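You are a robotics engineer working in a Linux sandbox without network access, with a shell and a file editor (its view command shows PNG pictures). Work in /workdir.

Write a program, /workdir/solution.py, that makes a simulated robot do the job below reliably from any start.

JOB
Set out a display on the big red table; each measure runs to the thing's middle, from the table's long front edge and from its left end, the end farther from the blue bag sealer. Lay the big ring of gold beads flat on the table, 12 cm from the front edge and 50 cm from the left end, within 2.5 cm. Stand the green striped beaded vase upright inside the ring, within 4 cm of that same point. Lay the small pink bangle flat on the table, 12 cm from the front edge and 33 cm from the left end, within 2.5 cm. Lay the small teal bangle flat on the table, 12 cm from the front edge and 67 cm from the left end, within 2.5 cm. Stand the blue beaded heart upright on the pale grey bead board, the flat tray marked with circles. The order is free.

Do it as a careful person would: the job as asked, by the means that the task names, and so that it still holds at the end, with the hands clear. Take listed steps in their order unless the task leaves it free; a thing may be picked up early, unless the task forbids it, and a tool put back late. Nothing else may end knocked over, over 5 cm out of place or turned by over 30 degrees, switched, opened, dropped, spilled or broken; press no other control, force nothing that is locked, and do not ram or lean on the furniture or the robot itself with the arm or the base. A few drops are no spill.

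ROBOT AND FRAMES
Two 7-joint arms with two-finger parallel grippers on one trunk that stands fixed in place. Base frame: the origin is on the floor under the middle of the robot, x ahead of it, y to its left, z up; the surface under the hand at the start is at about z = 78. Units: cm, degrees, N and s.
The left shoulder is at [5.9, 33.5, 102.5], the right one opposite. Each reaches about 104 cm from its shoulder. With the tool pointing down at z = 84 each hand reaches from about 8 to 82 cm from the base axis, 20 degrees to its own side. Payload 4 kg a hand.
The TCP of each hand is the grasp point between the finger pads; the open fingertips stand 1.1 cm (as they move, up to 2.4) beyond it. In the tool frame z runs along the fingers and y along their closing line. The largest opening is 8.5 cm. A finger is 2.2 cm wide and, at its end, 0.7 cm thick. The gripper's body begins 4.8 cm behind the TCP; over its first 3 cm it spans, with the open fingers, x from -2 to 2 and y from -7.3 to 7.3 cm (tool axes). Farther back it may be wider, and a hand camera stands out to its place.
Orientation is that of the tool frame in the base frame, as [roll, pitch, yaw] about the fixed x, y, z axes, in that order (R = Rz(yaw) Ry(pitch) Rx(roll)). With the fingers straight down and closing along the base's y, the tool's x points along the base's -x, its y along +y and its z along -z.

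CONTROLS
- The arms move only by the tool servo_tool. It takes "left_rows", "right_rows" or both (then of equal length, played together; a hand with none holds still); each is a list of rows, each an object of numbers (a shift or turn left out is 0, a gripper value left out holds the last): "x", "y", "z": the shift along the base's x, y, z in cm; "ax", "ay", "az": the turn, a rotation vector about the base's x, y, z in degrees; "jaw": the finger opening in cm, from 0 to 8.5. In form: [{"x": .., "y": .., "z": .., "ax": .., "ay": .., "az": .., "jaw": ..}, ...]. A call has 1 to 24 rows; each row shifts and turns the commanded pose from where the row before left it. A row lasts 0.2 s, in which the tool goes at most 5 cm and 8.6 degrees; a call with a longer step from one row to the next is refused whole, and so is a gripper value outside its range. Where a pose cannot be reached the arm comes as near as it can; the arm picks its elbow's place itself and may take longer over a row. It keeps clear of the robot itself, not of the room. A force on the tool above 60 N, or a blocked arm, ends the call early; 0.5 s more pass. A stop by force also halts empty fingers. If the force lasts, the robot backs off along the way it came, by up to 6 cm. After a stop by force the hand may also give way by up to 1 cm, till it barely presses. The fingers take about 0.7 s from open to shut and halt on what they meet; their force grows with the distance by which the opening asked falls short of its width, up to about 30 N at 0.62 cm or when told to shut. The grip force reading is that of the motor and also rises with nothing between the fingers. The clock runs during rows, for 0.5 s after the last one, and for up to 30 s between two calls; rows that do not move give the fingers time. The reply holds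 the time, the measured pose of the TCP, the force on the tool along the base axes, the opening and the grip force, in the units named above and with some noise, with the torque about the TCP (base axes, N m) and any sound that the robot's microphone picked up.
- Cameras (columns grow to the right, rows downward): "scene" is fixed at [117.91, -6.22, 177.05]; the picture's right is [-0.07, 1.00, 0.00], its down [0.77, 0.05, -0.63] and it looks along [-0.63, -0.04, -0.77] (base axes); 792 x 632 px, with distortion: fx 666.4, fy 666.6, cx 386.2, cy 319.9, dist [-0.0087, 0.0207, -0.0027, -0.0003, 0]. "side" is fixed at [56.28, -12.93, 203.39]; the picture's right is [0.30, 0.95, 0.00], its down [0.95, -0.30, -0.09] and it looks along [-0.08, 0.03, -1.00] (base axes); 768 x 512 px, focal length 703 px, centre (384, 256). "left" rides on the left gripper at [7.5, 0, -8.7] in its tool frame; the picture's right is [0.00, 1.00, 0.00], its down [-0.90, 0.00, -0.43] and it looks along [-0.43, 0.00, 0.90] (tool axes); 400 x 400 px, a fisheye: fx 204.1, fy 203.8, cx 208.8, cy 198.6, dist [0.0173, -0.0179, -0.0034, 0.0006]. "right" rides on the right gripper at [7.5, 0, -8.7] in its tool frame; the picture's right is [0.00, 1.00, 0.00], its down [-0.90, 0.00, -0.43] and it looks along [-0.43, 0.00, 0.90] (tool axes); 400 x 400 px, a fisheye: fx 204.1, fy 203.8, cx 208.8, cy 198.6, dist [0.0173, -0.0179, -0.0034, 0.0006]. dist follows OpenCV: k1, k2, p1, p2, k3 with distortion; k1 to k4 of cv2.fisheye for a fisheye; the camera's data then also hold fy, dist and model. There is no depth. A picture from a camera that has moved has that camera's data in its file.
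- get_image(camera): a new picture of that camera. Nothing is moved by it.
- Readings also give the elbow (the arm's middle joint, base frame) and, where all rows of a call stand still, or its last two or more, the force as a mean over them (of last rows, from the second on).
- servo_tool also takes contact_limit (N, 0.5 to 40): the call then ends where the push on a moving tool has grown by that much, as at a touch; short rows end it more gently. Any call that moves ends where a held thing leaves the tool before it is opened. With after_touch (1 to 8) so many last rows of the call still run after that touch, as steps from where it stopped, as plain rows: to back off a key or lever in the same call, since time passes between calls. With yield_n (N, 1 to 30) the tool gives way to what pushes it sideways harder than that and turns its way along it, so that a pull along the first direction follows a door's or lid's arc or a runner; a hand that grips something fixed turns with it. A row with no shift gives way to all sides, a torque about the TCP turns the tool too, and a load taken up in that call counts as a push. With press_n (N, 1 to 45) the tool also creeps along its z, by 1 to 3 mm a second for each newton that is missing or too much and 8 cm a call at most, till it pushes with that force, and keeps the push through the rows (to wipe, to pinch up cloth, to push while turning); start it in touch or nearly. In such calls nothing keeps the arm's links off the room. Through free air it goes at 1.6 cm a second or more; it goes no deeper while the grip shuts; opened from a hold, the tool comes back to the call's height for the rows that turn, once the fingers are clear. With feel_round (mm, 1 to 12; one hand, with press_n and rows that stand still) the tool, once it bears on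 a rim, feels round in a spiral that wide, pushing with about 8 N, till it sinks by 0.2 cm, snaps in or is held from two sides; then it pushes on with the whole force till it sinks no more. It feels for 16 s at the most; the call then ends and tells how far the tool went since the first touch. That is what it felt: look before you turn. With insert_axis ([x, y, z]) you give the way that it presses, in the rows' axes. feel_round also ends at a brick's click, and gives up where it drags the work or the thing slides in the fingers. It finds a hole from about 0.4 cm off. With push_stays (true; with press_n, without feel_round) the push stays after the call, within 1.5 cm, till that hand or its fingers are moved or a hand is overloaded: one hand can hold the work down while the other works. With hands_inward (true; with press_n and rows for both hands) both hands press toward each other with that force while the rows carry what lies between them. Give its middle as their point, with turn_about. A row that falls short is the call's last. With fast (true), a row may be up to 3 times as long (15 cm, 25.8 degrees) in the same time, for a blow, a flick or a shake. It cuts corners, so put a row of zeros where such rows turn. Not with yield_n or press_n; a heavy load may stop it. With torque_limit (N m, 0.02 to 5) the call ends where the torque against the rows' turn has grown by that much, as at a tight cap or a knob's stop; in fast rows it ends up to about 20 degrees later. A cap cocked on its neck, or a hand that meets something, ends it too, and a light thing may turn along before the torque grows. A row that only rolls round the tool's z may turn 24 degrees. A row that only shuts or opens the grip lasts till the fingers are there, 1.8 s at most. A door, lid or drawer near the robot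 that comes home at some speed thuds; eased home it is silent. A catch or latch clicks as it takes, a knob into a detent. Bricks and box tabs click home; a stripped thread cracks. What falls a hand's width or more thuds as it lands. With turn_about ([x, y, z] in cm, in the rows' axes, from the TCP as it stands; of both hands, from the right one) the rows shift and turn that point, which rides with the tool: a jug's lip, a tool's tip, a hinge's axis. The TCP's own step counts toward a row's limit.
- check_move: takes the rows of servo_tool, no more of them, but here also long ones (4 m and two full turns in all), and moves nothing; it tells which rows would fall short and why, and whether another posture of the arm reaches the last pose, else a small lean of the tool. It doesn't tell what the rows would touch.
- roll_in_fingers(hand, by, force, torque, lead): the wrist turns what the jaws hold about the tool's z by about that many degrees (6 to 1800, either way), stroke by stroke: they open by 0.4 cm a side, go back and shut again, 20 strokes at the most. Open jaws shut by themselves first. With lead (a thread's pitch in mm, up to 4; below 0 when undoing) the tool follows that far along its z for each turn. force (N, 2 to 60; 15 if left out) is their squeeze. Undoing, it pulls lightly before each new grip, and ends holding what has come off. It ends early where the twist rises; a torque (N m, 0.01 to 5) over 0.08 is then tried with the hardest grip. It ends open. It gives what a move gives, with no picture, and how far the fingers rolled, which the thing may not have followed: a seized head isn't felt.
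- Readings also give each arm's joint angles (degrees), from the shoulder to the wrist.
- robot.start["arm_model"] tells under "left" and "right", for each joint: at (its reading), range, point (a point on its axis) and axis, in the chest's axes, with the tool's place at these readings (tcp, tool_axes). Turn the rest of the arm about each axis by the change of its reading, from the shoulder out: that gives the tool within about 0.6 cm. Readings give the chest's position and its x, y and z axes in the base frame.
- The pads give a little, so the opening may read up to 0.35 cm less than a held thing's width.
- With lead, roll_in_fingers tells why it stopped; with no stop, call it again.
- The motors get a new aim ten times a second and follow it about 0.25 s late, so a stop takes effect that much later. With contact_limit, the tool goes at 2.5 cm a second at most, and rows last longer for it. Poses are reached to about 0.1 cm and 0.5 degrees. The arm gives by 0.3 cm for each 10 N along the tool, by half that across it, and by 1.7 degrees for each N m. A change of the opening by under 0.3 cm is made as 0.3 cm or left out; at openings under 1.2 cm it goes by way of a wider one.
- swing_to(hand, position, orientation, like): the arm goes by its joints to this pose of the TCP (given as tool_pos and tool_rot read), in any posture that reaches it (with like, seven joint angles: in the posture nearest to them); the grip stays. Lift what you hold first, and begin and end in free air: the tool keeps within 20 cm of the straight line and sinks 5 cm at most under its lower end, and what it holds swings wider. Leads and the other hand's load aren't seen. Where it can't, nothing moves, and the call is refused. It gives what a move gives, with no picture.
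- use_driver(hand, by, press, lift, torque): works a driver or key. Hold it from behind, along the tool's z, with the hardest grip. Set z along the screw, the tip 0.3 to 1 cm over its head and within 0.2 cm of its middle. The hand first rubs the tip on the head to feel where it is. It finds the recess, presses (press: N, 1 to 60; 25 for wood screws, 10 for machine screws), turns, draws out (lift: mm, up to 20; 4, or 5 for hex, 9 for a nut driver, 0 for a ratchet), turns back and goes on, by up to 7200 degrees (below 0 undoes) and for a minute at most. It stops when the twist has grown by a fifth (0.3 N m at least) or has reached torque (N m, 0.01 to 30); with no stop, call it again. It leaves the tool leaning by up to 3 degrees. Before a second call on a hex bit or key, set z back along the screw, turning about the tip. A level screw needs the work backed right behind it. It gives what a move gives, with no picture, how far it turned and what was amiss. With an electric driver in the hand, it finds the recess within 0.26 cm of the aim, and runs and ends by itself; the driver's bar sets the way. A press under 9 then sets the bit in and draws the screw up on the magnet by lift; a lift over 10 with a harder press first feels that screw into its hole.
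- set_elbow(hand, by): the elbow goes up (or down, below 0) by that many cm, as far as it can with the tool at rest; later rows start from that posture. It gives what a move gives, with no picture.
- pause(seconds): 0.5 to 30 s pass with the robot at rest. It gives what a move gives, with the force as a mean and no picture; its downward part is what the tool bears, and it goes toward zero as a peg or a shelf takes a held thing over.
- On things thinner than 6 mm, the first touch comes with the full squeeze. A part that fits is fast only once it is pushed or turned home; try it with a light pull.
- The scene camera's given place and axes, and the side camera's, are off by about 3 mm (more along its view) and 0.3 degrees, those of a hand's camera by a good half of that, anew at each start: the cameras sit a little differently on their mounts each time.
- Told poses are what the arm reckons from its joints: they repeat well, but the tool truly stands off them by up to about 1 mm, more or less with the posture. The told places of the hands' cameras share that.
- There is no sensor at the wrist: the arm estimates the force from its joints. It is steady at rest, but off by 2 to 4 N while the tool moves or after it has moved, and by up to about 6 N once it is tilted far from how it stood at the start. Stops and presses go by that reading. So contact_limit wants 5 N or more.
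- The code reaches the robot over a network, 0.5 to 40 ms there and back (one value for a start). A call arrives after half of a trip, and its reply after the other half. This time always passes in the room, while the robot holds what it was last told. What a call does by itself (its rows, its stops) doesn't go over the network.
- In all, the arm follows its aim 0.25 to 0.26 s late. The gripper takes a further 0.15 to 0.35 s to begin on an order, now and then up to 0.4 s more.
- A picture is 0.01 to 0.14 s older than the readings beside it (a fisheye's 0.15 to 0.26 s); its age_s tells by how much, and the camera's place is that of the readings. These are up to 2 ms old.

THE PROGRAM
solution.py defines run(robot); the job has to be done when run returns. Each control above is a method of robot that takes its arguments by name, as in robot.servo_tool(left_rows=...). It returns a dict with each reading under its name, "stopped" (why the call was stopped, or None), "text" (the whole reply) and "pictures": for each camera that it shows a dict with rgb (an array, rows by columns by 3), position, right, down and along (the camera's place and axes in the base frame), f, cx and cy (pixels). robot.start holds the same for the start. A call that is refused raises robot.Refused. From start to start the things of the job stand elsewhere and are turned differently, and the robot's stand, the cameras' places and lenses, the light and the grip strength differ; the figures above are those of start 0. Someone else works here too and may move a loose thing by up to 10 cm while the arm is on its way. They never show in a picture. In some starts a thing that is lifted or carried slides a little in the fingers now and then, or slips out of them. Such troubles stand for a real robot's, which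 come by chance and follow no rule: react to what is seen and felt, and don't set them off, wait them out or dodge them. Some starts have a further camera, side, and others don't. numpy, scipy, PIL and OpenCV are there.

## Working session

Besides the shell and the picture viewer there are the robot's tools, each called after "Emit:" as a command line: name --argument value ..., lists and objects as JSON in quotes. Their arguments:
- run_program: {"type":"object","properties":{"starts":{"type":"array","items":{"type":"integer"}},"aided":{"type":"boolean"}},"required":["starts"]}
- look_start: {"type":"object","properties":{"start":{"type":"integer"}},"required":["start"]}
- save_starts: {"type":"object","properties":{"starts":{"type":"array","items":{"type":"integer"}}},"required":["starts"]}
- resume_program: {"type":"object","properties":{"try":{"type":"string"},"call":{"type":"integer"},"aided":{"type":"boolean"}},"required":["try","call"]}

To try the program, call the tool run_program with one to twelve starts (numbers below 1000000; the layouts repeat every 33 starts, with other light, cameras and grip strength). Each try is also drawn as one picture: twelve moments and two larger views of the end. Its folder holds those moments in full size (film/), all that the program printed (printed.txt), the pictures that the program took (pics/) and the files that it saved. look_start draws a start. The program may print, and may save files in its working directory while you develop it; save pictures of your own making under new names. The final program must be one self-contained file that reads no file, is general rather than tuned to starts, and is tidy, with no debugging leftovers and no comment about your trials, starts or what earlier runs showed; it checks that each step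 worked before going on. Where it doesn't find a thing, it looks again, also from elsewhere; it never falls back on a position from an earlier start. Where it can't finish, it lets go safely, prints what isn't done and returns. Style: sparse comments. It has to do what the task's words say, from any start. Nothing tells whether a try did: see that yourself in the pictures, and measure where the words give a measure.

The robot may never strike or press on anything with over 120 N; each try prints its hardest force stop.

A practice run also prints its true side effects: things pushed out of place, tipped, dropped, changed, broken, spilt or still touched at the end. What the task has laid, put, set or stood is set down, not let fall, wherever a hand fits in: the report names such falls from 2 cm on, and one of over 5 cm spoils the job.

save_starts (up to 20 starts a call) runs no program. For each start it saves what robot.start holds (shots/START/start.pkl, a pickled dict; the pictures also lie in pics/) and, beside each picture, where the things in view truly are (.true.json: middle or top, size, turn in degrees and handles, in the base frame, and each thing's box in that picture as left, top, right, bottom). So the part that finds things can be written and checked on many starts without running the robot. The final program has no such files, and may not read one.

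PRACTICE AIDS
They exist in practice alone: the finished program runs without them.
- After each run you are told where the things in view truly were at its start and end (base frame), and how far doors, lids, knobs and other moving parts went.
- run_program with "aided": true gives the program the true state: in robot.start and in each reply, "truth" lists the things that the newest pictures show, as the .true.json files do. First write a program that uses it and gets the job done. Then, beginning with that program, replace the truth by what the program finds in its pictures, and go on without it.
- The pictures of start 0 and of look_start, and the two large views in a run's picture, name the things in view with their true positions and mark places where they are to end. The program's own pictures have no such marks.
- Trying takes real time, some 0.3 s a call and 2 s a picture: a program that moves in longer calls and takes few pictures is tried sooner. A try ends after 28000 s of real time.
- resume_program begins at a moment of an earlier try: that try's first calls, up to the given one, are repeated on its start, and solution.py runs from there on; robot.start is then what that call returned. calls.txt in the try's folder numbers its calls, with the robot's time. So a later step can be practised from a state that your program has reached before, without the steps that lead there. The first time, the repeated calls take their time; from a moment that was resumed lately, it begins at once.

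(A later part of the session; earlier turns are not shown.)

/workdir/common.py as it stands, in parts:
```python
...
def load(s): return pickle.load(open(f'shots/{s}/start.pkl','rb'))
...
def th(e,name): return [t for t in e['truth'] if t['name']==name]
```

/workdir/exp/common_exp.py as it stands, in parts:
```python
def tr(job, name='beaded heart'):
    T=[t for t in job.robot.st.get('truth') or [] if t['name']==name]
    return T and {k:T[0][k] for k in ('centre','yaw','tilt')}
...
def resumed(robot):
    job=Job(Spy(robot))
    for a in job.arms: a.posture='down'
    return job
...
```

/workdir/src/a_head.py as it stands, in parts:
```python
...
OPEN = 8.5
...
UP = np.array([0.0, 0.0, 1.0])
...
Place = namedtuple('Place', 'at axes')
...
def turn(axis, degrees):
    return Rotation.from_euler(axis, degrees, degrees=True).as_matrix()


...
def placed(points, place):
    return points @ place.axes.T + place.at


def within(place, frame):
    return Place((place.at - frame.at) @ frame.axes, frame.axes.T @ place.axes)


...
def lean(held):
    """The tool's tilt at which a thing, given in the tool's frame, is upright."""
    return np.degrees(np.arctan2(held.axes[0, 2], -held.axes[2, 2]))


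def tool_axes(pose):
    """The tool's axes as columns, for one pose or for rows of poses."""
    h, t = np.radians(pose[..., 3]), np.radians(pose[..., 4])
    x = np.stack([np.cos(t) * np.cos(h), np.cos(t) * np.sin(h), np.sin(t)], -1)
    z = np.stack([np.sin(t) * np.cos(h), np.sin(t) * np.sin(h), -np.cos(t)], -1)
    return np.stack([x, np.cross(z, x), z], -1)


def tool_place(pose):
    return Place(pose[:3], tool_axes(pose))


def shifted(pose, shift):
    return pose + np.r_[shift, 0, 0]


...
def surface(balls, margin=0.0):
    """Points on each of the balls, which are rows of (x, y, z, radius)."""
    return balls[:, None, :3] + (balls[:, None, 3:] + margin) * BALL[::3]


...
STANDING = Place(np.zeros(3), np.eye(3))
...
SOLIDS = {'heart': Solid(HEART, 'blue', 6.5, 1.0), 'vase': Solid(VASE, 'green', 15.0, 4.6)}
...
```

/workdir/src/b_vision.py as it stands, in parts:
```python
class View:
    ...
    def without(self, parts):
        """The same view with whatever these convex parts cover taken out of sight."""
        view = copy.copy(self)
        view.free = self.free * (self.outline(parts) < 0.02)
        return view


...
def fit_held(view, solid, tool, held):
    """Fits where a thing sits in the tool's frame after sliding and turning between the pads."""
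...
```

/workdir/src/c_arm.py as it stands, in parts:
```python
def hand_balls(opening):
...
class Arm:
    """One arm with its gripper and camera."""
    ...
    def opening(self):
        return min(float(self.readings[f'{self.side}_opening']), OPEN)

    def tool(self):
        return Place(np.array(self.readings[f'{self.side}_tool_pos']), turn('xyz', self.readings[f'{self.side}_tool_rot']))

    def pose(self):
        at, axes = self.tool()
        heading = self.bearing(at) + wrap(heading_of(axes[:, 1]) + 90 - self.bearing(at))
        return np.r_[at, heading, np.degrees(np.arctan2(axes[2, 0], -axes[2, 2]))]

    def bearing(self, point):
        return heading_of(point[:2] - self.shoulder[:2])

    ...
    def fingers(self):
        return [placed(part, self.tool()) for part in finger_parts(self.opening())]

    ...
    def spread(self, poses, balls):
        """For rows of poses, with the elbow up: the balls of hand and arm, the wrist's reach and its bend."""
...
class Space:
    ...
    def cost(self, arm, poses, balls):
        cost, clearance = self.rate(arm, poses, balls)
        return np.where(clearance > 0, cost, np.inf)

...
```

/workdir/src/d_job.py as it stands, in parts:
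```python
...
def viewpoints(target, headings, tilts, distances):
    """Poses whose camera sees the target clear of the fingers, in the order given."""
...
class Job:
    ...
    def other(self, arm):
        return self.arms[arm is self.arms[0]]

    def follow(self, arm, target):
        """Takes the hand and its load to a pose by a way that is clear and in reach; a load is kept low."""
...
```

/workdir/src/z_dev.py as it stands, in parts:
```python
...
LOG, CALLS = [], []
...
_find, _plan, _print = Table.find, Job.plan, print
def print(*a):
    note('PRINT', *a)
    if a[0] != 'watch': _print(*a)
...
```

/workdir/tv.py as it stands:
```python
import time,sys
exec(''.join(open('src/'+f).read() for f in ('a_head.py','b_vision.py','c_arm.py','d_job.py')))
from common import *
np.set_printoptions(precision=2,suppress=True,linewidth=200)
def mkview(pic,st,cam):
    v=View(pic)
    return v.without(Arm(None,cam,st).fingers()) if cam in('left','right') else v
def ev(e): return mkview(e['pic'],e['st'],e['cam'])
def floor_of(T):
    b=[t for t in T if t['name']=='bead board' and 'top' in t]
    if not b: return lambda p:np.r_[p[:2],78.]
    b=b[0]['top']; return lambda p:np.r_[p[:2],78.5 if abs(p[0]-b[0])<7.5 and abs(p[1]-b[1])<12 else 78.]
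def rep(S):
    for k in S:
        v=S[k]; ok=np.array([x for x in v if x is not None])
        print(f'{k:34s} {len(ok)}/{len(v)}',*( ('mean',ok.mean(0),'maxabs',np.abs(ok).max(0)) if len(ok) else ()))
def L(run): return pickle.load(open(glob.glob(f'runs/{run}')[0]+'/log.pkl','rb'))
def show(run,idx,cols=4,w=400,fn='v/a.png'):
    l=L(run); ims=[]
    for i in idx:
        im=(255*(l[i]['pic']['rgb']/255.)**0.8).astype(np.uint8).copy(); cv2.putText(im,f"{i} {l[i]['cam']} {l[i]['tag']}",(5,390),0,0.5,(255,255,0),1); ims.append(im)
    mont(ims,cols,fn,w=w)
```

```bash
cd /workdir && sed -n 205,260p runs/015_start71/out.txt | cut -c1-170; cat runs/015_start71/printed.txt | head -30
```

```text
166 pic 49 left inspect
     find heart (array([43.05, 40.  , 78.  ]), '19', 'up')
   PLAN heart ('left', array([42.78, 39.91, 85.86, 18.56, 18.  ])) 0.2s
168 servo l t=232 [42.73 39.86 92.88 18.61 17.7 ] o 8.51 F [-0.6, 1.4, -0.5] q [5, 7, 15, 127, 1, 29, -10] take>follow 
169 pic 50 left take>aim
     find heart (array([43.12, 40.05, 78.  ]), '18', 'up')
170 servo l t=234 [42.9  39.97 92.87 18.12 18.2 ] o 8.51 F [-0.8, 1.2, -0.1] q [6, 7, 16, 127, 3, 28, -11] take 
171 servo l t=237 [42.86 40.   89.33 18.2  17.9 ] o 8.51 F [-0.2, -0.3, 0.2] q [4, 12, 14, 130, -1, 20, -7] take 
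172 pic 51 left take>aim
     find heart (array([43.11, 40.05, 78.  ]), '18', 'up')
173 servo l t=239 [42.85 39.97 85.83 18.2  17.9 ] o 8.51 F [-1.0, 1.7, 0.4] q [1, 17, 12, 133, -4, 12, -5] take 
174 pic 52 left take>aim
     find heart (array([43.22, 40.05, 78.  ]), '18', 'up')
175 servo l t=241 [42.82 40.   85.85 18.11 18.3 ] o 5.36 F [-0.6, 1.5, 0.6] q [0, 17, 11, 134, -4, 11, -5] take 
176 pic 53 left take
177 servo l t=244 [42.81 39.95 88.35 18.2  17.9 ] o 5.36 F [-0.5, 0.8, -2.3] q [3, 13, 14, 131, -2, 18, -7] take 
179 servo l t=246 [42.78 39.94 88.79 18.2  17.8 ] o 4.88 F [0.1, 0.1, -2.4] q [4, 13, 14, 131, -2, 19, -7] put>follow 
PRINT the heart slipped
180 servo l t=247 [42.81 39.95 88.79 18.2  17.8 ] o 4.88 F [-0.5, 0.3, -1.1] q [4, 13, 14, 131, -2, 19, -7] let_go stopped in row 3 (left hand): the force on the tool cha
181 servo l t=248 [42.8  39.95 88.79 18.2  17.8 ] o 5.56 F [-0.3, 0.2, -1.6] q [4, 13, 14, 131, -2, 19, -7] let_go>release 
182 servo l t=250 [42.8  39.95 88.79 18.2  17.8 ] o 8.51 F [-0.3, 0.2, -1.6] q [4, 13, 14, 131, -2, 19, -7] let_go>release 
183 servo l t=252 [42.83 39.94 95.84 18.2  17.8 ] o 8.51 F [0.2, 0.9, -0.3] q [6, 4, 16, 124, 3, 35, -11] let_go>release 
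185 servo l t=254 [ 46.02  30.01 118.94  -0.12  10.5 ] o 8.51 F [0.0, 0.8, -0.8] q [13, 4, 9, 76, 0, 89, -4] survey>follow 
186 pic 54 left survey
187 pic 55 right survey
     find vase (array([ 45.54, -37.31,  78.  ]), '0', 'up')
     find heart (array([42.01, 38.42, 78.7 ]), '72', 'LYING')
     find board (array([75.5, -2.5, 78. ]), '90', 'up')
     find ring (array([46.95,  6.1 , 78.  ]), '0', 'up')
     find pink (array([47.08, 23.22, 78.  ]), '0', 'up')
     find teal None
     find teal None
188 pic 56 scene survey
189 pic 57 side survey
191 servo l t=258 [38.09 36.81 98.7   5.9   4.9 ] o 8.51 F [-0.8, 0.0, -0.9] q [6, 2, 13, 116, -1, 57, 2] inspect>follow 
192 pic 58 left inspect
     find heart (array([42.11, 38.02, 78.7 ]), '74', 'LYING')
   PLAN heart ('left', array([ 43.76,  37.55,  80.24, -16.15, -24.  ])) 0.1s
194 servo l t=261 [ 43.75  37.56  87.26 -16.5  -24.2 ] o 8.51 F [1.1, 0.7, -0.4] q [6, 38, 12, 92, 1, 73, 21] take>follow 
195 pic 59 left take>aim
     find heart (array([42.01, 38.27, 78.7 ]), '72', 'LYING')
196 servo l t=263 [ 43.71  37.75  87.26 -18.46 -24.2 ] o 8.51 F [1.4, 1.1, -0.3] q [6, 38, 12, 93, 2, 72, 22] take 
197 servo l t=266 [ 43.6   37.78  83.74 -18.46 -23.7 ] o 8.51 F [2.4, 0.7, 0.2] q [6, 41, 11, 95, 2, 67, 22] take 
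198 pic 60 left take>aim
     find heart (array([42.08, 38.27, 78.7 ]), '72', 'LYING')
199 servo l t=268 [ 43.69  37.77  83.75 -18.5  -23.7 ] o 8.51 F [2.0, 0.7, 0.3] q [6, 41, 11, 95, 2, 67, 22] take 
200 servo l t=270 [ 43.72  37.72  80.19 -18.   -24.2 ] o 8.51 F [1.1, 0.1, 0.4] q [6, 45, 11, 96, 1, 63, 21] take 
201 pic 61 left take>aim
     find heart (array([42.13, 38.44, 78.7 ]), '71', 'LYING')
202 servo l t=273 [ 43.74  37.69  80.35 -17.82 -24.5 ] o 7.49 F [1.1, 1.1, 3.6] q [6, 45, 11, 95, 1, 63, 20] take 
203 pic 62 left take
204 servo l t=274 [ 43.73  37.71  81.74 -18.14 -24.2 ] o 5.53 F [1.0, 0.7, -0.6] q [6, 43, 11, 95, 2, 65, 21] take stopped in row 4 (left hand): the held thing left the t
PRINT the heart slipped
205 servo l t=276 [ 43.75  37.68  81.64 -18.04 -24.2 ] o 5.47 F [0.5, 0.8, 0.2] q [6, 43, 11, 95, 2, 65, 21] let_go stopped in row 3 (left hand): the force on the tool ch
206 servo l t=277 [ 43.75  37.68  81.63 -18.04 -24.2 ] o 6.16 F [0.7, 0.9, -0.2] q [6, 43, 11, 95, 2, 65, 21] let_go>release 
207 servo l t=278 [ 43.75  37.68  81.63 -18.04 -24.2 ] o 8.51 F [0.7, 0.7, 0.0] q [6, 43, 11, 95, 2, 65, 21] let_go>release 
the pink slipped
the teal slipped
the heart slipped
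the heart slipped
the heart slipped
the heart slipped
the heart slipped
the heart slipped
Not done: stand the heart on the board
```

```bash
cd /workdir && cat exp.sh build.sh exp/common_exp.py exp/e3.py; cat t28.py; for r in 013_start53 013_start60 014_start68 014_start71 014_start72 015_start71 015_start72 015_start74 015_start75; do echo $r; grep -n -B2 "PRINT the heart slipped" runs/$r/out.txt | head -3 | cut -c1-120; done; sed -n 176,184p runs/015_start71/calls.txt | cut -c1-150
```

```text
#!/bin/bash
cd /workdir; cat src/a_head.py src/b_vision.py src/c_arm.py src/d_job.py src/z_dev.py exp/common_exp.py exp/$1.py > solution.py; python -c "import solution"
#!/bin/bash
cd /workdir
if [ "$1" = final ]; then cat src/a_head.py src/b_vision.py src/c_arm.py src/d_job.py > solution.py; else cat src/a_head.py src/b_vision.py src/c_arm.py src/d_job.py src/z_dev.py > solution.py; fi
python -c "import solution" && wc -l solution.py

def tr(job, name='beaded heart'):
    T=[t for t in job.robot.st.get('truth') or [] if t['name']==name]
    return T and {k:T[0][k] for k in ('centre','yaw','tilt')}
def rot_rows(vec, n, **kw): return [dict(zip(('ax','ay','az'),(np.array(vec,float)/n).tolist()),**kw) for _ in range(n)]+[{},{}]
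from scipy.spatial.transform import Slerp
def path(arm, places, jaws=None, **kw):
    at, axes = arm.tool(); rows=[]
    for i,(a,R) in enumerate(places):
        r=np.degrees(Rotation.from_matrix(R@axes.T).as_rotvec()); rows.append(dict(zip(('x','y','z','ax','ay','az'),np.r_[a-at,r].tolist()))); at,axes=a,R
        if jaws is not None: rows[-1]['jaw']=float(jaws[i])
    return arm.play(rows+[{},{}],**kw)
def goto(arm, at, axes, speed=3.0, **kw):
    a0,R0=arm.tool(); ang=np.degrees(Rotation.from_matrix(axes@R0.T).magnitude())
    n=int(1.5*max(np.linalg.norm(at-a0),0.6*ang)/speed)+2; s=np.linspace(0,1,n+1)[1:]; s=s*s*(3-2*s)
    Rs=Slerp([0,1],Rotation.from_matrix([R0,axes]))(s).as_matrix(); P=[(a0+(at-a0)*k,R) for k,R in zip(s,Rs)]
    for i in range(0,n,22): st=path(arm,P[i:i+22],**kw)
    return st
def resumed(robot):
    job=Job(Spy(robot))
    for a in job.arms: a.posture='down'
    return job
def snap(job,*cams):
    for c in cams: job.robot.get_image(camera=c)
    _print(tr(job),'o',job.arms[0].opening(),job.arms[0].tool().at,job.arms[0].readings['left_contact_force'])
    pickle.dump(LOG, open('log.pkl', 'wb'))
_run=run
def run(robot):
    robot.start['pictures']={'scene':0}
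    r=Spy(robot); arm=Arm(r,'left',dict(robot.start)); p=np.r_[48,32,100,0,5.]; goto(arm,p[:3],tool_axes(p))
    robot.start.update({k:v for k,v in arm.readings.items() if k!='pictures'})
    _run(robot)
from tv import *
def cases(pats):
    for d in [d for p in pats.split(',') for d in sorted(glob.glob('runs/'+p+'*'))]:
        l=pickle.load(open(d+'/log.pkl','rb')); g=None
        for i,e in enumerate(l):
            if e['cam'] not in('left','right') or not 4<e['st'][e['cam']+'_opening']<6 or not th(e,'beaded heart'): continue
            if e['tag']=='take': g=e
            elif 'watch' in e['tag'] and g is not None and e['cam']==g['cam']: yield d[5:]+':%d'%i,g,e
if __name__=='__main__':
  C=list(cases('008,013,014')); pickle.dump(C,open('v/held.pkl','wb'))
  for n,g,e in C:
    t0,t1=th(g,'beaded heart')[0],th(e,'beaded heart')[0]
    if t0['tilt']>5: continue
    T0,T1=(Arm(None,x['cam'],x['st']).tool() for x in (g,e))
    yaw=heading_of(T0.axes[:,1])+90
    held=within(Place(np.array(t0['centre'])-(0,0,5.45),turn('z',yaw)),T0); held=Place(held.at*(1,0,1),held.axes)
    a,b=(fit_held(ev(x),SOLIDS['heart'],T,held) for x,T in ((g,T0),(e,T1)))
    mid=lambda p:placed(5.45*UP,p)[::2]
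    sh=((np.array(t1['centre'])-T1.at)@T1.axes-(np.array(t0['centre'])-T0.at)@T0.axes)[::2]
    print(n[-10:],'tilt%3.0f'%lean(held),'o %.2f %.2f'%(g['st'][g['cam']+'_opening'],e['st'][g['cam']+'_opening']),'true',t0['tilt'],t1['tilt'],sh,'| then %.1f'%(lean(a)-lean(held)),mid(a)-mid(held),'rel %.1f'%(lean(b)-lean(a)),mid(b)-mid(a))
013_start53
013_start60
014_start68
014_start71
014_start72
015_start71
220-177 servo l t=244 [42.81 39.95 88.35 18.2  17.9 ] o 5.36 F [-0.5, 0.8, -2.3] q [3, 13, 14, 131, -2, 18, -7] take 
221-179 servo l t=246 [42.78 39.94 88.79 18.2  17.8 ] o 4.88 F [0.1, 0.1, -2.4] q [4, 13, 14, 131, -2, 19, -7] put>follo
222:PRINT the heart slipped
015_start72
015_start74
150-122 pic 37 left take
151-123 servo l t=174 [ 52.84  38.69  88.36 -43.05  30.1 ] o 4.71 F [1.8, -0.1, -0.7] q [-45, 31, -27, 113, -29, 29, 89]
152:PRINT the heart slipped
015_start75
146-116 pic 37 left take
147-117 servo l t=169 [ 40.26  43.09  88.33 -79.06  18.  ] o 4.92 F [-0.3, 0.3, -0.7] q [-15, 24, 21, 115, -31, 55, 135]
148:PRINT the heart slipped
176 241.3 s get_image
177 243.5 s servo_tool
178 243.6 s check_move
179 245.6 s servo_tool
180 246.7 s servo_tool
181 248.0 s servo_tool
182 249.5 s servo_tool
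183 251.6 s servo_tool
184 251.6 s check_move
```

```bash
cd /workdir && for r in 013_start53 013_start60 014_start68 014_start71 014_start72 015_start72; do echo $r; grep -E " o (4\.[4-9]|5\.[0-2])[0-9]* F" runs/$r/out.txt | grep -E "take|put" | head -2 | cut -c1-150; done; python3 - <<'EOF'
import pickle
C=pickle.load(open('/workdir/runs/015_start71/calls.pkl','rb'))
print([t for t in C[97][2]['truth'] if 'heart' in t['name']])
EOF
```

```text
013_start53
124 servo l t=189 [ 57.89  35.53  88.89 -76.99  34.  ] o 4.49 F [-1.3, 1.7, 3.0] q [-27, 41, -8, 88, -33, 60, 117] put>follow stopped in row 4 (left h
126 servo l t=194 [ 57.85  35.45  88.86 -37.66  34.1 ] o 4.49 F [0.5, 1.4, 7.0] q [-25, 30, -9, 112, -55, 29, 103] let_go>put>follow 
013_start60
126 servo r t=183 [ 77.05 -10.18  88.71  18.24  32.  ] o 5.2 F [0.0, -0.8, -0.5] q [9, 49, -16, 72, 25, 29, -17] put>follow 
130 servo r t=185 [ 76.96 -10.16  88.81  18.26  31.7 ] o 5.2 F [-0.1, -0.9, 0.4] q [9, 49, -17, 72, 24, 30, -16] put>follow 
014_start68
120 servo l t=174 [58.23  3.27 88.91 -7.88 22.4 ] o 5.29 F [-0.7, 0.0, 1.2] q [28, 36, -10, 92, 28, 35, -48] put>follow 
121 servo l t=178 [ 71.04  -4.72  88.91 -30.14  22.5 ] o 5.08 F [0.3, -0.7, -0.9] q [20, 55, -24, 55, 26, 51, -13] put>follow 
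014_start71
121 servo l t=176 [42.86 39.94 88.42 17.83 17.9 ] o 4.97 F [0.8, 0.1, -1.5] q [-3, 13, 7, 131, 4, 18, -12] take 
123 servo l t=181 [58.4  18.58 88.51 -5.03 18.2 ] o 4.97 F [-0.7, 0.2, -1.8] q [18, 30, 0, 101, 7, 31, -18] put>follow 
014_start72
120 servo l t=175 [64.1  28.7  88.2  -5.29 40.2 ] o 4.97 F [0.6, -1.5, 0.1] q [2, 31, -2, 117, 3, -8, -1] take 
122 servo l t=176 [64.12 28.63 88.74 -5.29 40.2 ] o 4.97 F [0.0, -1.4, -0.1] q [2, 30, -2, 117, 3, -8, -1] put>follow 
015_start72
189 servo l t=270 [ 65.89  10.17  88.67 -15.3   40.5 ] o 5.26 F [0.6, 0.4, -0.3] q [30, 36, 10, 106, -6, -1, -2] put>follow 
190 servo l t=272 [ 68.2    7.37  88.55 -17.44  40.4 ] o 5.26 F [0.0, -1.2, 0.5] q [30, 38, 9, 100, -6, 2, -2] put>follow 
[{'name': 'beaded heart', 'centre': [43.4, 40.3, 83.9], 'size': [11.8, 5.4, 10.9], 'yaw': -159.0, 'tilt': 31, 'foot_top_z': [76.0, 91.7]}]
```

```bash
cd /workdir && cat > exp/e4.py <<'EOF'
def run(robot):
    job=resumed(robot); T=job.table
    arm=[a for a in job.arms if 4<a.opening()<5.6][0]; other=job.other(arm)
    for c in (arm.side,other.side,'scene','side'):
        try: job.robot.get_image(camera=c)
        except robot.Refused: pass
    tru=job.robot.st['truth']
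    for e in LOG:
        for t in e['truth']:
            if t['name']=='beaded heart': T.where['heart']=Place(np.array(t['centre'])-5.45*UP,turn('z',t['yaw'])); h=t
            if 'vase' in t['name'] and 'centre' in t: T.where['vase']=Place(np.r_[t['centre'][:2],78.],np.eye(3))
    target=np.array(h['centre']); normal=arm.tool().axes[:,1]
    centres, radii, _, _ = arm.spread(arm.pose()[None], hand_balls(arm.opening()))
    space=T.space(None,[surface(np.c_[centres[0], radii], 1.0)])
    for dist in (55,40,26):
        poses=viewpoints(target,other.bearing(target)+np.arange(-60,61,15),(40,50,60,70),(dist,))
        if not len(poses): continue
        face=np.abs(tool_axes(poses)[...,2]@normal)
        c=space.cost(other,poses,hand_balls(OPEN))+30*(1-face)+1e3*(poses[:,0]<30)
        i=c.argmin(); _print(dist,poses[i],'face %.2f cost %.1f'%(face[i],c[i]))
        if c[i]<500:
            try: job.follow(other,poses[i]); job.robot.get_image(camera=other.side)
            except Trouble as e: _print(e)
    job.robot.get_image(camera=arm.side)
    _print(tr(job),arm.opening())
    pickle.dump(LOG, open('log.pkl', 'wb'))
EOF
./exp.sh e4
```

```text
(no output)
```

Emit:
resume_program --try "runs/015_start71" --call 179 --aided true

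```text
start 71: the program ran to its end; ended at 257 s after 15 calls; force stops 0; side effects: heart blue is still touched; picture: runs/016_start71/film.png
truly, at the start (base frame, cm): bead ring middle [44.2, -9.6, 79.0], turned 54.0 degrees; threading table front edge top [47.5, -9.0, 78.0], turned -90.0 degrees; striped beaded vase middle [45.5, -37.6, 93.4], turned -169.0 degrees; bead bangle middle [75.0, 2.0, 79.1], turned -90.0 degrees; bead bangle middle [75.5, -8.0, 79.1], turned -90.0 degrees; beaded heart middle [43.0, 40.0, 83.4], turned -162.0 degrees; bead board top [75.0, -3.0, 78.5], turned -90.0 degrees; jar lid middle [72.0, -26.5, 87.4], turned -90.0 degrees; beaded duck middle [67.9, 23.5, 81.7], turned -110.0 degrees; bead cup middle [72.0, 32.0, 81.8], turned -90.0 degrees; thread spool middle [72.0, 16.0, 80.2], turned -90.0 degrees
truly, at the end (base frame, cm): bead ring middle [47.0, 5.9, 79.0], turned 67.0 degrees; threading table front edge top [47.5, -9.0, 78.0], turned -90.0 degrees; striped beaded vase middle [45.5, -37.6, 93.4], turned -169.0 degrees; bead bangle middle [47.1, 23.0, 78.6], turned -50.0 degrees; bead bangle middle [46.9, -10.9, 78.6], turned -71.0 degrees; beaded heart middle [43.4, 40.3, 83.9], turned -159.0 degrees; bead board top [75.8, -2.2, 78.5], turned -90.0 degrees; beaded duck middle [67.9, 23.5, 81.7], turned -110.0 degrees; thread spool middle [72.0, 16.0, 80.2], turned -90.0 degrees; bead cup middle [72.0, 32.0, 81.8], turned -90.0 degrees; bead board middle [75.8, -2.2, 78.6], turned -90.0 degrees; bead cup middle [74.0, 41.0, 81.8], turned -90.0 degrees; beading needle middle [82.0, 20.5, 78.9], turned -90.0 degrees; bead cup middle [75.0, 50.0, 81.8], turned -90.0 degrees; large bead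 middle [87.5, 5.0, 78.8], turned -90.0 degrees; large bead middle [86.3, 1.0, 78.9], turned -90.0 degrees
truly, parts that move: bag sealer time dial turns from 0 (shut) to 180 (open) degrees: 0 at the start, 0 to 0 on the way, 0 at the end; bead gauge power switch turns from -28 (shut) to 28 (open) degrees: -28 at the start, -28 to -28 on the way, -28 at the end; counting scale tare button slides from 0 (shut) to 2 (open) mm: -0 at the start, -0 to -0 on the way, -0 at the end
55 [ 58.94  -7.36 107.07 108.06  60.  ] face 0.87 cost 4.0
40 [ 54.92   4.99  99.57 108.06  60.  ] face 0.87 cost 4.0
26 [ 51.51  15.45  88.09 108.06  70.  ] face 0.94 cost 1.8
{'centre': [43.4, 40.3, 83.9], 'yaw': -159.0, 'tilt': 31} 4.88
```

```bash
cd /workdir && ls runs | tail -3 && python3 -c "
from tv import *
l=L('016_start71'); print([(i,e['cam']) for i,e in enumerate(l)])
show('016_start71',[0,1,4,5,6,2],cols=3)
"
```

```text
015_start79
015_start80
016_start71
[(0, 'left'), (1, 'right'), (2, 'scene'), (3, 'side'), (4, 'right'), (5, 'right'), (6, 'right'), (7, 'left')]
```

View /workdir/v/a.png

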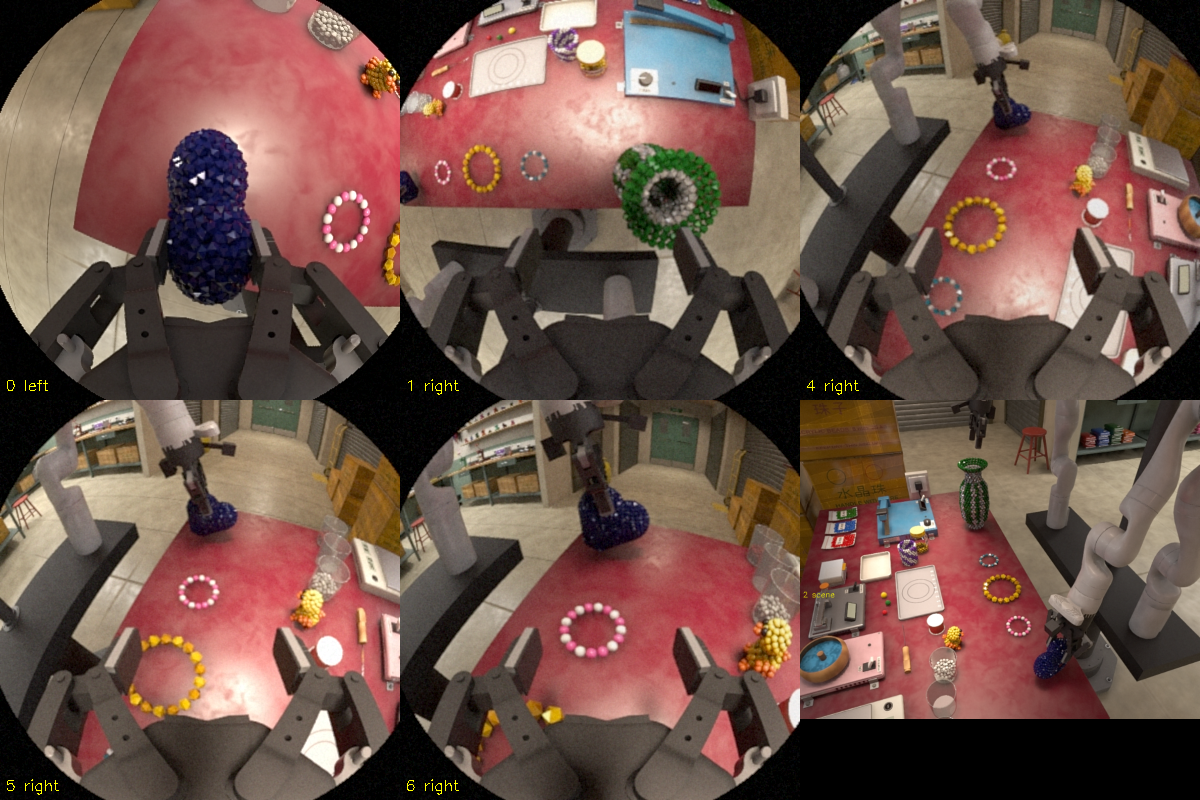

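Emit:
resume_program --try "runs/014_start71" --call 121 --aided true

```text
start 71: the program ran to its end; ended at 187 s after 15 calls; force stops 0; side effects: heart blue is still touched; picture: runs/017_start71/film.png
truly, at the start (base frame, cm): bead ring middle [44.2, -9.6, 79.0], turned 54.0 degrees; threading table front edge top [47.5, -9.0, 78.0], turned -90.0 degrees; striped beaded vase middle [45.5, -37.6, 93.4], turned -169.0 degrees; bead bangle middle [75.0, 2.0, 79.1], turned -90.0 degrees; bead bangle middle [75.5, -8.0, 79.1], turned -90.0 degrees; beaded heart middle [43.0, 40.0, 83.4], turned -162.0 degrees; bead board top [75.0, -3.0, 78.5], turned -90.0 degrees; jar lid middle [72.0, -26.5, 87.4], turned -90.0 degrees; beaded duck middle [67.9, 23.5, 81.7], turned -110.0 degrees; bead cup middle [72.0, 32.0, 81.8], turned -90.0 degrees; thread spool middle [72.0, 16.0, 80.2], turned -90.0 degrees
truly, at the end (base frame, cm): bead ring middle [47.0, 5.9, 79.0], turned 67.0 degrees; threading table front edge top [47.5, -9.0, 78.0], turned -90.0 degrees; striped beaded vase middle [45.5, -37.6, 93.4], turned -169.0 degrees; bead bangle middle [47.0, 23.1, 78.6], turned -60.0 degrees; bead bangle middle [46.9, -11.0, 78.6], turned -116.0 degrees; beaded heart middle [43.0, 40.0, 83.9], turned -160.0 degrees; bead board top [75.0, -3.0, 78.5], turned -90.0 degrees; beaded duck middle [67.9, 23.5, 81.7], turned -110.0 degrees; thread spool middle [72.0, 16.0, 80.2], turned -90.0 degrees; bead cup middle [72.0, 32.0, 81.8], turned -90.0 degrees; bead board middle [75.0, -3.0, 78.6], turned -90.0 degrees; bead cup middle [74.0, 41.0, 81.8], turned -90.0 degrees; beading needle middle [82.0, 20.5, 78.9], turned -90.0 degrees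; bead cup middle [75.0, 50.0, 81.8], turned -90.0 degrees; large bead middle [87.5, 5.0, 78.8], turned -90.0 degrees; large bead middle [86.3, 1.0, 78.9], turned -90.0 degrees
truly, parts that move: bag sealer time dial turns from 0 (shut) to 180 (open) degrees: 0 at the start, 0 to 0 on the way, 0 at the end; bead gauge power switch turns from -28 (shut) to 28 (open) degrees: -28 at the start, -28 to -28 on the way, -28 at the end; counting scale tare button slides from 0 (shut) to 2 (open) mm: -0 at the start, -0 to -0 on the way, -0 at the end
55 [ 58.67  -7.62 107.07 108.22  60.  ] face 0.87 cost 4.0
40 [ 54.61   4.72  99.57 108.22  60.  ] face 0.87 cost 4.0
26 [ 51.17  15.17  88.09 108.22  70.  ] face 0.94 cost 1.8
{'centre': [43.0, 40.0, 83.9], 'yaw': -160.0, 'tilt': 21} 4.97
```

Emit:
resume_program --try "runs/013_start53" --call 124 --aided true

```text
start 53: the program ran to its end; ended at 197 s after 12 calls; force stops 0; side effects: heart blue is still touched; picture: runs/018_start53/film.png
truly, at the start (base frame, cm): bead ring middle [62.0, -14.8, 79.0], turned -165.0 degrees; threading table front edge top [52.5, -9.0, 78.0], turned -90.0 degrees; striped beaded vase middle [55.4, -56.5, 93.4], turned 43.0 degrees; bead bangle middle [80.0, 2.1, 79.1], turned -90.0 degrees; bead bangle middle [80.5, -7.9, 79.1], turned -90.0 degrees; beaded heart middle [58.0, 35.3, 83.4], turned -77.0 degrees; bead board top [80.0, -2.9, 78.5], turned -90.0 degrees; beaded duck middle [72.9, 23.6, 81.7], turned -110.0 degrees; jar lid middle [77.0, -26.4, 87.4], turned -90.0 degrees; thread spool middle [77.0, 16.1, 80.2], turned -90.0 degrees
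truly, at the end (base frame, cm): bead ring middle [52.2, 6.1, 79.0], turned -139.0 degrees; threading table front edge top [52.5, -9.0, 78.0], turned -90.0 degrees; striped beaded vase middle [55.4, -56.5, 93.4], turned 43.0 degrees; bead bangle middle [51.9, 23.1, 78.6], turned -14.0 degrees; bead bangle middle [52.0, -10.8, 78.6], turned -118.0 degrees; beaded heart middle [58.0, 35.1, 83.5], turned -68.0 degrees; bead board top [80.0, -2.9, 78.5], turned -90.0 degrees; bead cup middle [77.0, 32.1, 81.8], turned -90.0 degrees; beaded duck middle [72.9, 23.6, 81.7], turned -110.0 degrees; bead cup middle [79.0, 41.1, 81.8], turned -90.0 degrees; bead cup middle [80.0, 50.1, 81.8], turned -90.0 degrees; thread spool middle [77.0, 16.1, 80.2], turned -90.0 degrees; beading needle middle [87.0, 20.6, 78.9], turned -90.0 degrees; counting scale tare button middle [92.0, 38.5, 81.4], slid to -0.0 (shut 0.0, open 0.2); bead spinner power switch middle [95.9, 25.5, 82.6], turned to -28.0 degrees (shut -28.0, open 28.0); counting scale middle [100.0, 45.1, 80.1], turned -90.0 degrees
truly, parts that move: bag sealer time dial turns from 0 (shut) to 180 (open) degrees: 0 at the start, 0 to 0 on the way, 0 at the end; bag sealer arm turns from -13 (shut) to 0 (open) degrees: -13 at the start, -13 to -13 on the way, -13 at the end; bead gauge power switch turns from -28 (shut) to 28 (open) degrees: -28 at the start, -28 to -28 on the way, -28 at the end; bead spinner power switch turns from -28 (shut) to 28 (open) degrees: -28 at the start, -28 to -28 on the way, -28 at the end; counting scale tare button slides from 0 (shut) to 2 (open) mm: -0 at the start, -0 to -0 on the way, -0 at the end
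55 [ 30.57  -1.01 115.02  52.78  50.  ] face 0.59 cost 12.4
40 [ 31.24  14.36 105.38  37.78  50.  ] face 0.69 cost 9.2
26 [32.1  31.56 87.69  7.78 70.  ] face 0.93 cost 2.0
the right arm finds no clear way
{'centre': [58.0, 35.1, 83.5], 'yaw': -68.0, 'tilt': 1} 4.49
```

Emit:
resume_program --try "runs/013_start60" --call 126 --aided true

```text
start 60: the program ran to its end; ended at 193 s after 14 calls; force stops 0; side effects: heart blue is still touched; picture: runs/019_start60/film.png
truly, at the start (base frame, cm): bead ring middle [47.3, -17.5, 79.0], turned -45.0 degrees; threading table front edge top [52.5, -14.0, 78.0], turned -90.0 degrees; striped beaded vase middle [62.4, -49.6, 93.4], turned 5.0 degrees; bead bangle middle [77.6, -5.0, 79.1], turned -90.0 degrees; bead bangle middle [78.1, -15.0, 79.1], turned -90.0 degrees; beaded heart middle [49.3, 29.5, 83.4], turned -168.0 degrees; bead board top [77.6, -10.0, 78.5], turned -90.0 degrees; jar lid middle [74.6, -33.5, 87.4], turned -90.0 degrees; beaded duck middle [70.5, 16.5, 81.7], turned -110.0 degrees; screw-top jar middle [74.6, -33.5, 82.9], turned -90.0 degrees; thread spool middle [74.6, 9.0, 80.2], turned -90.0 degrees
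truly, at the end (base frame, cm): bead ring middle [51.9, 1.5, 79.0], turned -25.0 degrees; threading table front edge top [52.5, -14.0, 78.0], turned -90.0 degrees; striped beaded vase middle [62.4, -49.6, 93.4], turned 5.0 degrees; bead bangle middle [51.9, 18.4, 78.6], turned -51.0 degrees; bead bangle middle [51.9, -15.6, 78.6], turned -102.0 degrees; beaded heart middle [76.5, -10.5, 85.8], turned -163.0 degrees; bead board top [77.6, -10.0, 78.5], turned -90.0 degrees; beaded duck middle [70.5, 16.5, 81.7], turned -110.0 degrees; bead board middle [77.6, -10.0, 78.6], turned -90.0 degrees; thread spool middle [74.6, 9.0, 80.2], turned -90.0 degrees; bead cup middle [74.6, 25.0, 81.8], turned -90.0 degrees; large bead middle [88.9, -6.0, 78.9], turned -90.0 degrees; large bead middle [90.1, -10.0, 79.0], turned -90.0 degrees; beading needle middle [84.6, 13.5, 78.9], turned -90.0 degrees; large bead middle [90.1, -2.0, 78.8], turned -90.0 degrees; beaded pen pot middle [79.6, -27.0, 82.3], turned -90.0 degrees
truly, parts that move: bag sealer time dial turns from 0 (shut) to 180 (open) degrees: 0 at the start, 0 to 0 on the way, 0 at the end; bead gauge power switch turns from -28 (shut) to 28 (open) degrees: -28 at the start, -28 to -28 on the way, -28 at the end; counting scale tare button slides from 0 (shut) to 2 (open) mm: -0 at the start, -0 to -0 on the way, -0 at the end
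55 [ 64.43  41.51  99.91 -76.93  70.  ] face 0.93 cost 2.0
40 [ 67.61  27.78  94.78 -76.93  70.  ] face 0.93 cost 2.0
26 [ 70.59  14.97  89.99 -76.93  70.  ] face 0.93 cost 2.0
{'centre': [76.5, -10.5, 85.8], 'yaw': -163.0, 'tilt': 6} 5.2
```

Emit:
resume_program --try "runs/014_start68" --call 121 --aided true

```text
start 68: the program ran to its end; ended at 188 s after 14 calls; force stops 0; side effects: heart blue is still touched; picture: runs/020_start68/film.png
truly, at the start (base frame, cm): bead ring middle [43.0, -13.7, 79.0], turned -74.0 degrees; threading table front edge top [47.5, -9.0, 78.0], turned -90.0 degrees; striped beaded vase middle [53.2, -63.0, 93.4], turned -78.0 degrees; bead bangle middle [71.6, 0.0, 79.1], turned -90.0 degrees; bead bangle middle [72.1, -10.0, 79.1], turned -90.0 degrees; beaded heart middle [48.4, 41.4, 83.4], turned 62.0 degrees; bead board top [71.6, -5.0, 78.5], turned -90.0 degrees; jar lid middle [68.6, -28.5, 87.4], turned -90.0 degrees; screw-top jar middle [68.6, -28.5, 82.9], turned -90.0 degrees; bag sealer time dial middle [67.1, -38.5, 83.2], turned to 0.0 degrees (shut 0.0, open 180.0); beaded pen pot middle [73.6, -22.0, 82.3], turned -90.0 degrees
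truly, at the end (base frame, cm): bead ring middle [47.0, 6.5, 79.0], turned -53.0 degrees; threading table front edge top [47.5, -9.0, 78.0], turned -90.0 degrees; striped beaded vase middle [53.2, -63.0, 93.4], turned -78.0 degrees; bead bangle middle [46.9, 23.2, 78.6], turned -72.0 degrees; bead bangle middle [47.5, -10.5, 78.6], turned -92.0 degrees; beaded heart middle [71.2, -4.8, 85.4], turned -29.0 degrees; bead board top [71.6, -5.0, 78.5], turned -90.0 degrees; bead board middle [71.6, -5.0, 78.6], turned -90.0 degrees; jar lid middle [68.6, -28.5, 87.4], turned -90.0 degrees; screw-top jar middle [68.6, -28.5, 82.9], turned -90.0 degrees; large bead middle [82.9, -1.0, 78.9], turned -90.0 degrees; large bead middle [84.1, -5.0, 79.0], turned -90.0 degrees; bag sealer time dial middle [67.1, -38.5, 83.2], turned to 0.0 degrees (shut 0.0, open 180.0); large bead middle [84.1, 3.0, 78.8], turned -90.0 degrees; beaded pen pot middle [73.6, -22.0, 82.3], turned -90.0 degrees; thread spool middle [68.6, 14.0, 80.2], turned -90.0 degrees
truly, parts that move: bag sealer time dial turns from 0 (shut) to 180 (open) degrees: 0 at the start, 0 to 0 on the way, 0 at the end; counting scale tare button slides from 0 (shut) to 2 (open) mm: -0 at the start, -0 to -0 on the way, -0 at the end
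55 [ 39.55 -47.9   99.41  53.65  70.  ] face 0.93 cost 2.0
40 [ 47.91 -36.55  94.28  53.65  70.  ] face 0.93 cost 2.0
26 [ 55.71 -25.96  89.49  53.65  70.  ] face 0.93 cost 2.0
{'centre': [71.2, -4.8, 85.4], 'yaw': -29.0, 'tilt': 1} 5.08
```

Emit:
resume_program --try "runs/015_start75" --call 117 --aided true

```text
start 75: the program ran to its end; ended at 179 s after 14 calls; force stops 0; side effects: heart blue is still touched; picture: runs/021_start75/film.png
truly, at the start (base frame, cm): bead ring middle [49.1, -9.8, 79.0], turned -162.0 degrees; threading table front edge top [47.5, -4.0, 78.0], turned -90.0 degrees; striped beaded vase middle [46.5, -54.5, 93.4], turned 72.0 degrees; bead bangle middle [78.5, 5.0, 79.1], turned -90.0 degrees; bead bangle middle [79.0, -5.0, 79.1], turned -90.0 degrees; beaded heart middle [40.2, 42.9, 83.4], turned 101.0 degrees; bead board top [78.5, 0.0, 78.5], turned -90.0 degrees; beaded duck middle [71.4, 26.5, 81.7], turned -110.0 degrees; thread spool middle [75.5, 19.0, 80.2], turned -90.0 degrees
truly, at the end (base frame, cm): bead ring middle [47.2, 11.2, 79.0], turned -148.0 degrees; threading table front edge top [47.5, -4.0, 78.0], turned -90.0 degrees; striped beaded vase middle [46.5, -54.5, 93.4], turned 72.0 degrees; bead bangle middle [47.2, 28.0, 78.6], turned -31.0 degrees; bead bangle middle [47.1, -5.8, 78.6], turned -85.0 degrees; beaded heart middle [39.9, 43.7, 84.0], turned 95.0 degrees; bead board top [78.5, 0.0, 78.5], turned -90.0 degrees; beaded duck middle [71.4, 26.5, 81.7], turned -110.0 degrees; bead cup middle [75.5, 35.0, 81.8], turned -90.0 degrees; bead cup middle [77.5, 44.0, 81.8], turned -90.0 degrees; bead cup middle [78.5, 53.0, 81.8], turned -90.0 degrees; thread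 spool middle [75.5, 19.0, 80.2], turned -90.0 degrees
truly, parts that move: bag sealer time dial turns from 0 (shut) to 180 (open) degrees: 0 at the start, 0 to 0 on the way, 0 at the end; bag sealer power switch turns from -28 (shut) to 28 (open) degrees: -28 at the start, -28 to -28 on the way, -28 at the end; bead gauge power switch turns from -28 (shut) to 28 (open) degrees: -28 at the start, -28 to -28 on the way, -28 at the end; bead spinner power switch turns from -28 (shut) to 28 (open) degrees: -28 at the start, -28 to -28 on the way, -28 at the end
55 [ 33.04  -1.11 115.52  81.17  50.  ] face 0.26 cost 22.2
40 [ 34.8   10.25 105.88  81.17  50.  ] face 0.26 cost 22.2
26 [30.65 22.54 96.88 66.17 50.  ] face 0.44 cost 16.8
{'centre': [39.9, 43.7, 84.0], 'yaw': 95.0, 'tilt': 7} 4.92
```

Emit:
resume_program --try "runs/014_start72" --call 120 --aided true

```text
start 72: the program ran to its end; ended at 191 s after 17 calls; force stops 0; side effects: heart blue is still touched; picture: runs/022_start72/film.png
truly, at the start (base frame, cm): bead ring middle [45.8, -20.5, 79.0], turned 91.0 degrees; threading table front edge top [52.5, -14.0, 78.0], turned -90.0 degrees; striped beaded vase middle [54.7, -39.5, 93.4], turned 31.0 degrees; bead bangle middle [82.9, -5.0, 79.1], turned -90.0 degrees; bead bangle middle [83.4, -15.0, 79.1], turned -90.0 degrees; beaded heart middle [64.3, 28.3, 83.4], turned 175.0 degrees; bead board top [82.9, -10.0, 78.5], turned -90.0 degrees
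truly, at the end (base frame, cm): bead ring middle [51.8, 1.6, 79.0], turned 110.0 degrees; threading table front edge top [52.5, -14.0, 78.0], turned -90.0 degrees; striped beaded vase middle [54.7, -39.5, 93.4], turned 31.0 degrees; bead bangle middle [52.3, 18.6, 78.6], turned -74.0 degrees; bead bangle middle [52.2, -15.4, 78.6], turned -150.0 degrees; beaded heart middle [63.6, 28.6, 84.2], turned -178.0 degrees; bead board top [82.9, -10.0, 78.5], turned -90.0 degrees; bead cup middle [79.9, 25.0, 81.8], turned -90.0 degrees; beaded duck middle [75.8, 16.5, 81.7], turned -110.0 degrees; bead cup middle [81.9, 34.0, 81.8], turned -90.0 degrees; bead cup middle [82.9, 43.0, 81.8], turned -90.0 degrees; thread spool middle [79.9, 9.0, 80.2], turned -90.0 degrees; beading needle middle [89.9, 13.5, 78.9], turned -90.0 degrees; counting scale tare button middle [94.9, 31.4, 81.4], slid to -0.0 (shut 0.0, open 0.2); bead spinner power switch middle [95.9, 20.5, 82.6], turned to -28.0 degrees (shut -28.0, open 28.0); bead board middle [82.9, -10.0, 78.6], turned -90.0 degrees
truly, parts that move: bag sealer time dial turns from 0 (shut) to 180 (open) degrees: 0 at the start, 0 to 0 on the way, 0 at the end; bead spinner power switch turns from -28 (shut) to 28 (open) degrees: -28 at the start, -28 to -28 on the way, -28 at the end; bead gauge power switch turns from -28 (shut) to 28 (open) degrees: -28 at the start, -28 to -28 on the way, -28 at the end; counting scale tare button slides from 0 (shut) to 2 (open) mm: -0 at the start, -0 to -0 on the way, -0 at the end
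55 [ 65.44 -21.5  107.37  92.1   60.  ] face 0.86 cost 4.4
40 [64.96 -8.52 99.87 92.1  60.  ] face 0.86 cost 7.0
26 [51.37  5.5  88.39 62.1  70.  ] face 0.87 cost 3.9
{'centre': [63.6, 28.6, 84.2], 'yaw': -178.0, 'tilt': 1} 4.97
```

```bash
cd /workdir && export OMP_NUM_THREADS=1 OPENBLAS_NUM_THREADS=1 && cat > t34.py <<'EOF'
from tv import *
def hand_parts(arm):
    return arm.fingers()
def nominal(t):
    pose=np.r_[0,0,7.,0,t]; pose=shifted(pose,-0.9*tool_axes(pose)[:,2]); return within(STANDING,tool_place(pose))
def slides():
  for d in sorted(glob.glob('runs/01[6-9]*')+glob.glob('runs/02[0-2]*')):
    l=pickle.load(open(d+'/log.pkl','rb')); st=l[0]['st']; arm=Arm(None,l[0]['cam'],st)
    yield d,l,arm,th(l[0],'beaded heart')[0]
if __name__=='__main__':
  for d,l,arm,t in slides():
    held=nominal(arm.pose()[4]); tool=arm.tool()
    true=((np.array(t['centre'])-tool.at)@tool.axes)[::2]
    print(d[5:],'tool tilt %.0f true lean %d'%(arm.pose()[4],t['tilt']))
    for e in l[:-1]:
        v=ev(e).without(arm.fingers())
        a=fit_held(v,SOLIDS['heart'],tool,held); b=fit_held(v,SOLIDS['heart'],tool,a)
        ray=np.array(t['centre'])-v.at; dist=np.linalg.norm(ray)
        print('   %-6s d%4.0f face %.2f'%(e['cam'],dist,abs(ray@tool.axes[:,1])/dist),'lean %5.1f %5.1f'%(lean(a)-lean(held),lean(b)-lean(held)),'err',placed(5.45*UP,b)[::2]-true)
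EOF
python3 t34.py
```

```text
016_start71 tool tilt 18 true lean 31
   left   d  16 face 0.01 lean   9.2   8.7 err [0.24 0.48]
   right  d  84 face 0.83 lean  40.4  41.0 err [0.95 4.74]
   scene  d  86 face 0.31 lean  23.2  36.1 err [ 0.41 -0.5 ]
   side   d 176 face 0.54 lean  31.1  28.6 err [-1.63  8.73]
   right  d  64 face 0.85 lean  41.4  40.3 err [-1.33  3.95]
   right  d  49 face 0.84 lean  34.2  34.7 err [-0.74  1.83]
   right  d  35 face 0.91 lean  29.7  29.8 err [-0.11  0.4 ]
017_start71 tool tilt 18 true lean 21
   left   d  16 face 0.00 lean   4.8   3.8 err [0.4  0.21]
   right  d  84 face 0.83 lean  24.3  24.4 err [0.54 4.65]
   scene  d  86 face 0.31 lean  21.0  22.4 err [ 0.18 -0.16]
   side   d 176 face 0.54 lean  28.3  25.9 err [-1.88  9.77]
   right  d  64 face 0.84 lean  23.3  23.7 err [-1.01  2.57]
   right  d  49 face 0.84 lean  23.8  24.0 err [-0.5  1.1]
   right  d  35 face 0.91 lean  19.7  19.8 err [-0.19  0.34]
018_start53 tool tilt 34 true lean 1
   left   d  17 face 0.00 lean  18.9  20.5 err [ 0.35 -1.52]
   right  d  80 face 0.26 lean   8.9   9.6 err [ 4.32 -1.3 ]
   scene  d  86 face 0.48 lean   3.9   3.7 err [ 0.12 -1.12]
   side   d 138 face 0.08 lean -15.5  -6.5 err [-11.04   5.91]
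   right  d  64 face 0.57 lean  -0.6  -1.4 err [-1.49  0.2 ]
   right  d  49 face 0.66 lean   1.3   1.0 err [ 0.5  -1.06]
019_start60 tool tilt 32 true lean 6
   right  d  15 face 0.01 lean  -4.6 -12.0 err [ 0.76 -0.11]
   left   d  64 face 0.72 lean   3.8   3.4 err [-0.83  2.91]
   scene  d 113 face 0.83 lean   2.0   1.6 err [-1.41  1.92]
   side   d 153 face 0.24 lean  17.4   9.5 err [-3.46  8.82]
   left   d  64 face 0.92 lean   0.4  -0.5 err [-0.79  1.21]
   left   d  49 face 0.92 lean   1.3   1.8 err [-0.18  0.33]
   left   d  35 face 0.91 lean  -0.0   0.0 err [0.08 0.24]
020_start68 tool tilt 23 true lean 1
   left   d  15 face 0.00 lean -13.9 -14.6 err [ 1.02 -0.04]
   right  d  54 face 0.58 lean  -7.7  -8.2 err [-1.05  8.3 ]
   scene  d 103 face 0.37 lean   1.3   1.0 err [ 0.47 -0.84]
   side   d 121 face 0.02 lean  74.0  37.0 err [-9.23 27.17]
   right  d  64 face 0.92 lean   4.6   5.3 err [-0.08  1.7 ]
   right  d  49 face 0.92 lean   1.3   2.0 err [0.08 1.26]
   right  d  35 face 0.91 lean   2.1   2.2 err [0.19 0.58]
021_start75 tool tilt 18 true lean 7
   left   d  16 face 0.01 lean   5.0   5.1 err [ 0.38 -0.71]
   right  d  87 face 0.03 lean   8.9   5.5 err [-1.13 -0.96]
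   scene  d 132 face 0.71 lean   5.6   5.8 err [ 1.8  -1.55]
   side   d 130 face 0.05 lean  -8.0 -17.2 err [-5.01  9.04]
   right  d  64 face 0.25 lean   2.2   3.3 err [-8.95  4.34]
   right  d  49 face 0.25 lean   8.1  10.0 err [-4.62  1.95]
   right  d  35 face 0.41 lean   5.8   6.5 err [-0.29 -0.2 ]
022_start72 tool tilt 40 true lean 1
   left   d  15 face 0.01 lean  12.4  31.5 err [ 1.04 -2.56]
   right  d  75 face 0.80 lean   6.5   5.6 err [ 1.48 -2.4 ]
   scene  d 118 face 0.26 lean  -2.7  -4.7 err [-6.09  2.99]
   side   d 134 face 0.49 lean  14.1  13.0 err [-4.44  3.82]
   right  d  64 face 0.84 lean   0.3   0.1 err [-0.71 -0.  ]
   right  d  49 face 0.83 lean  -0.5  -0.4 err [-0.18 -0.35]
   right  d  35 face 0.84 lean   1.1   1.4 err [-0.14  0.63]
```

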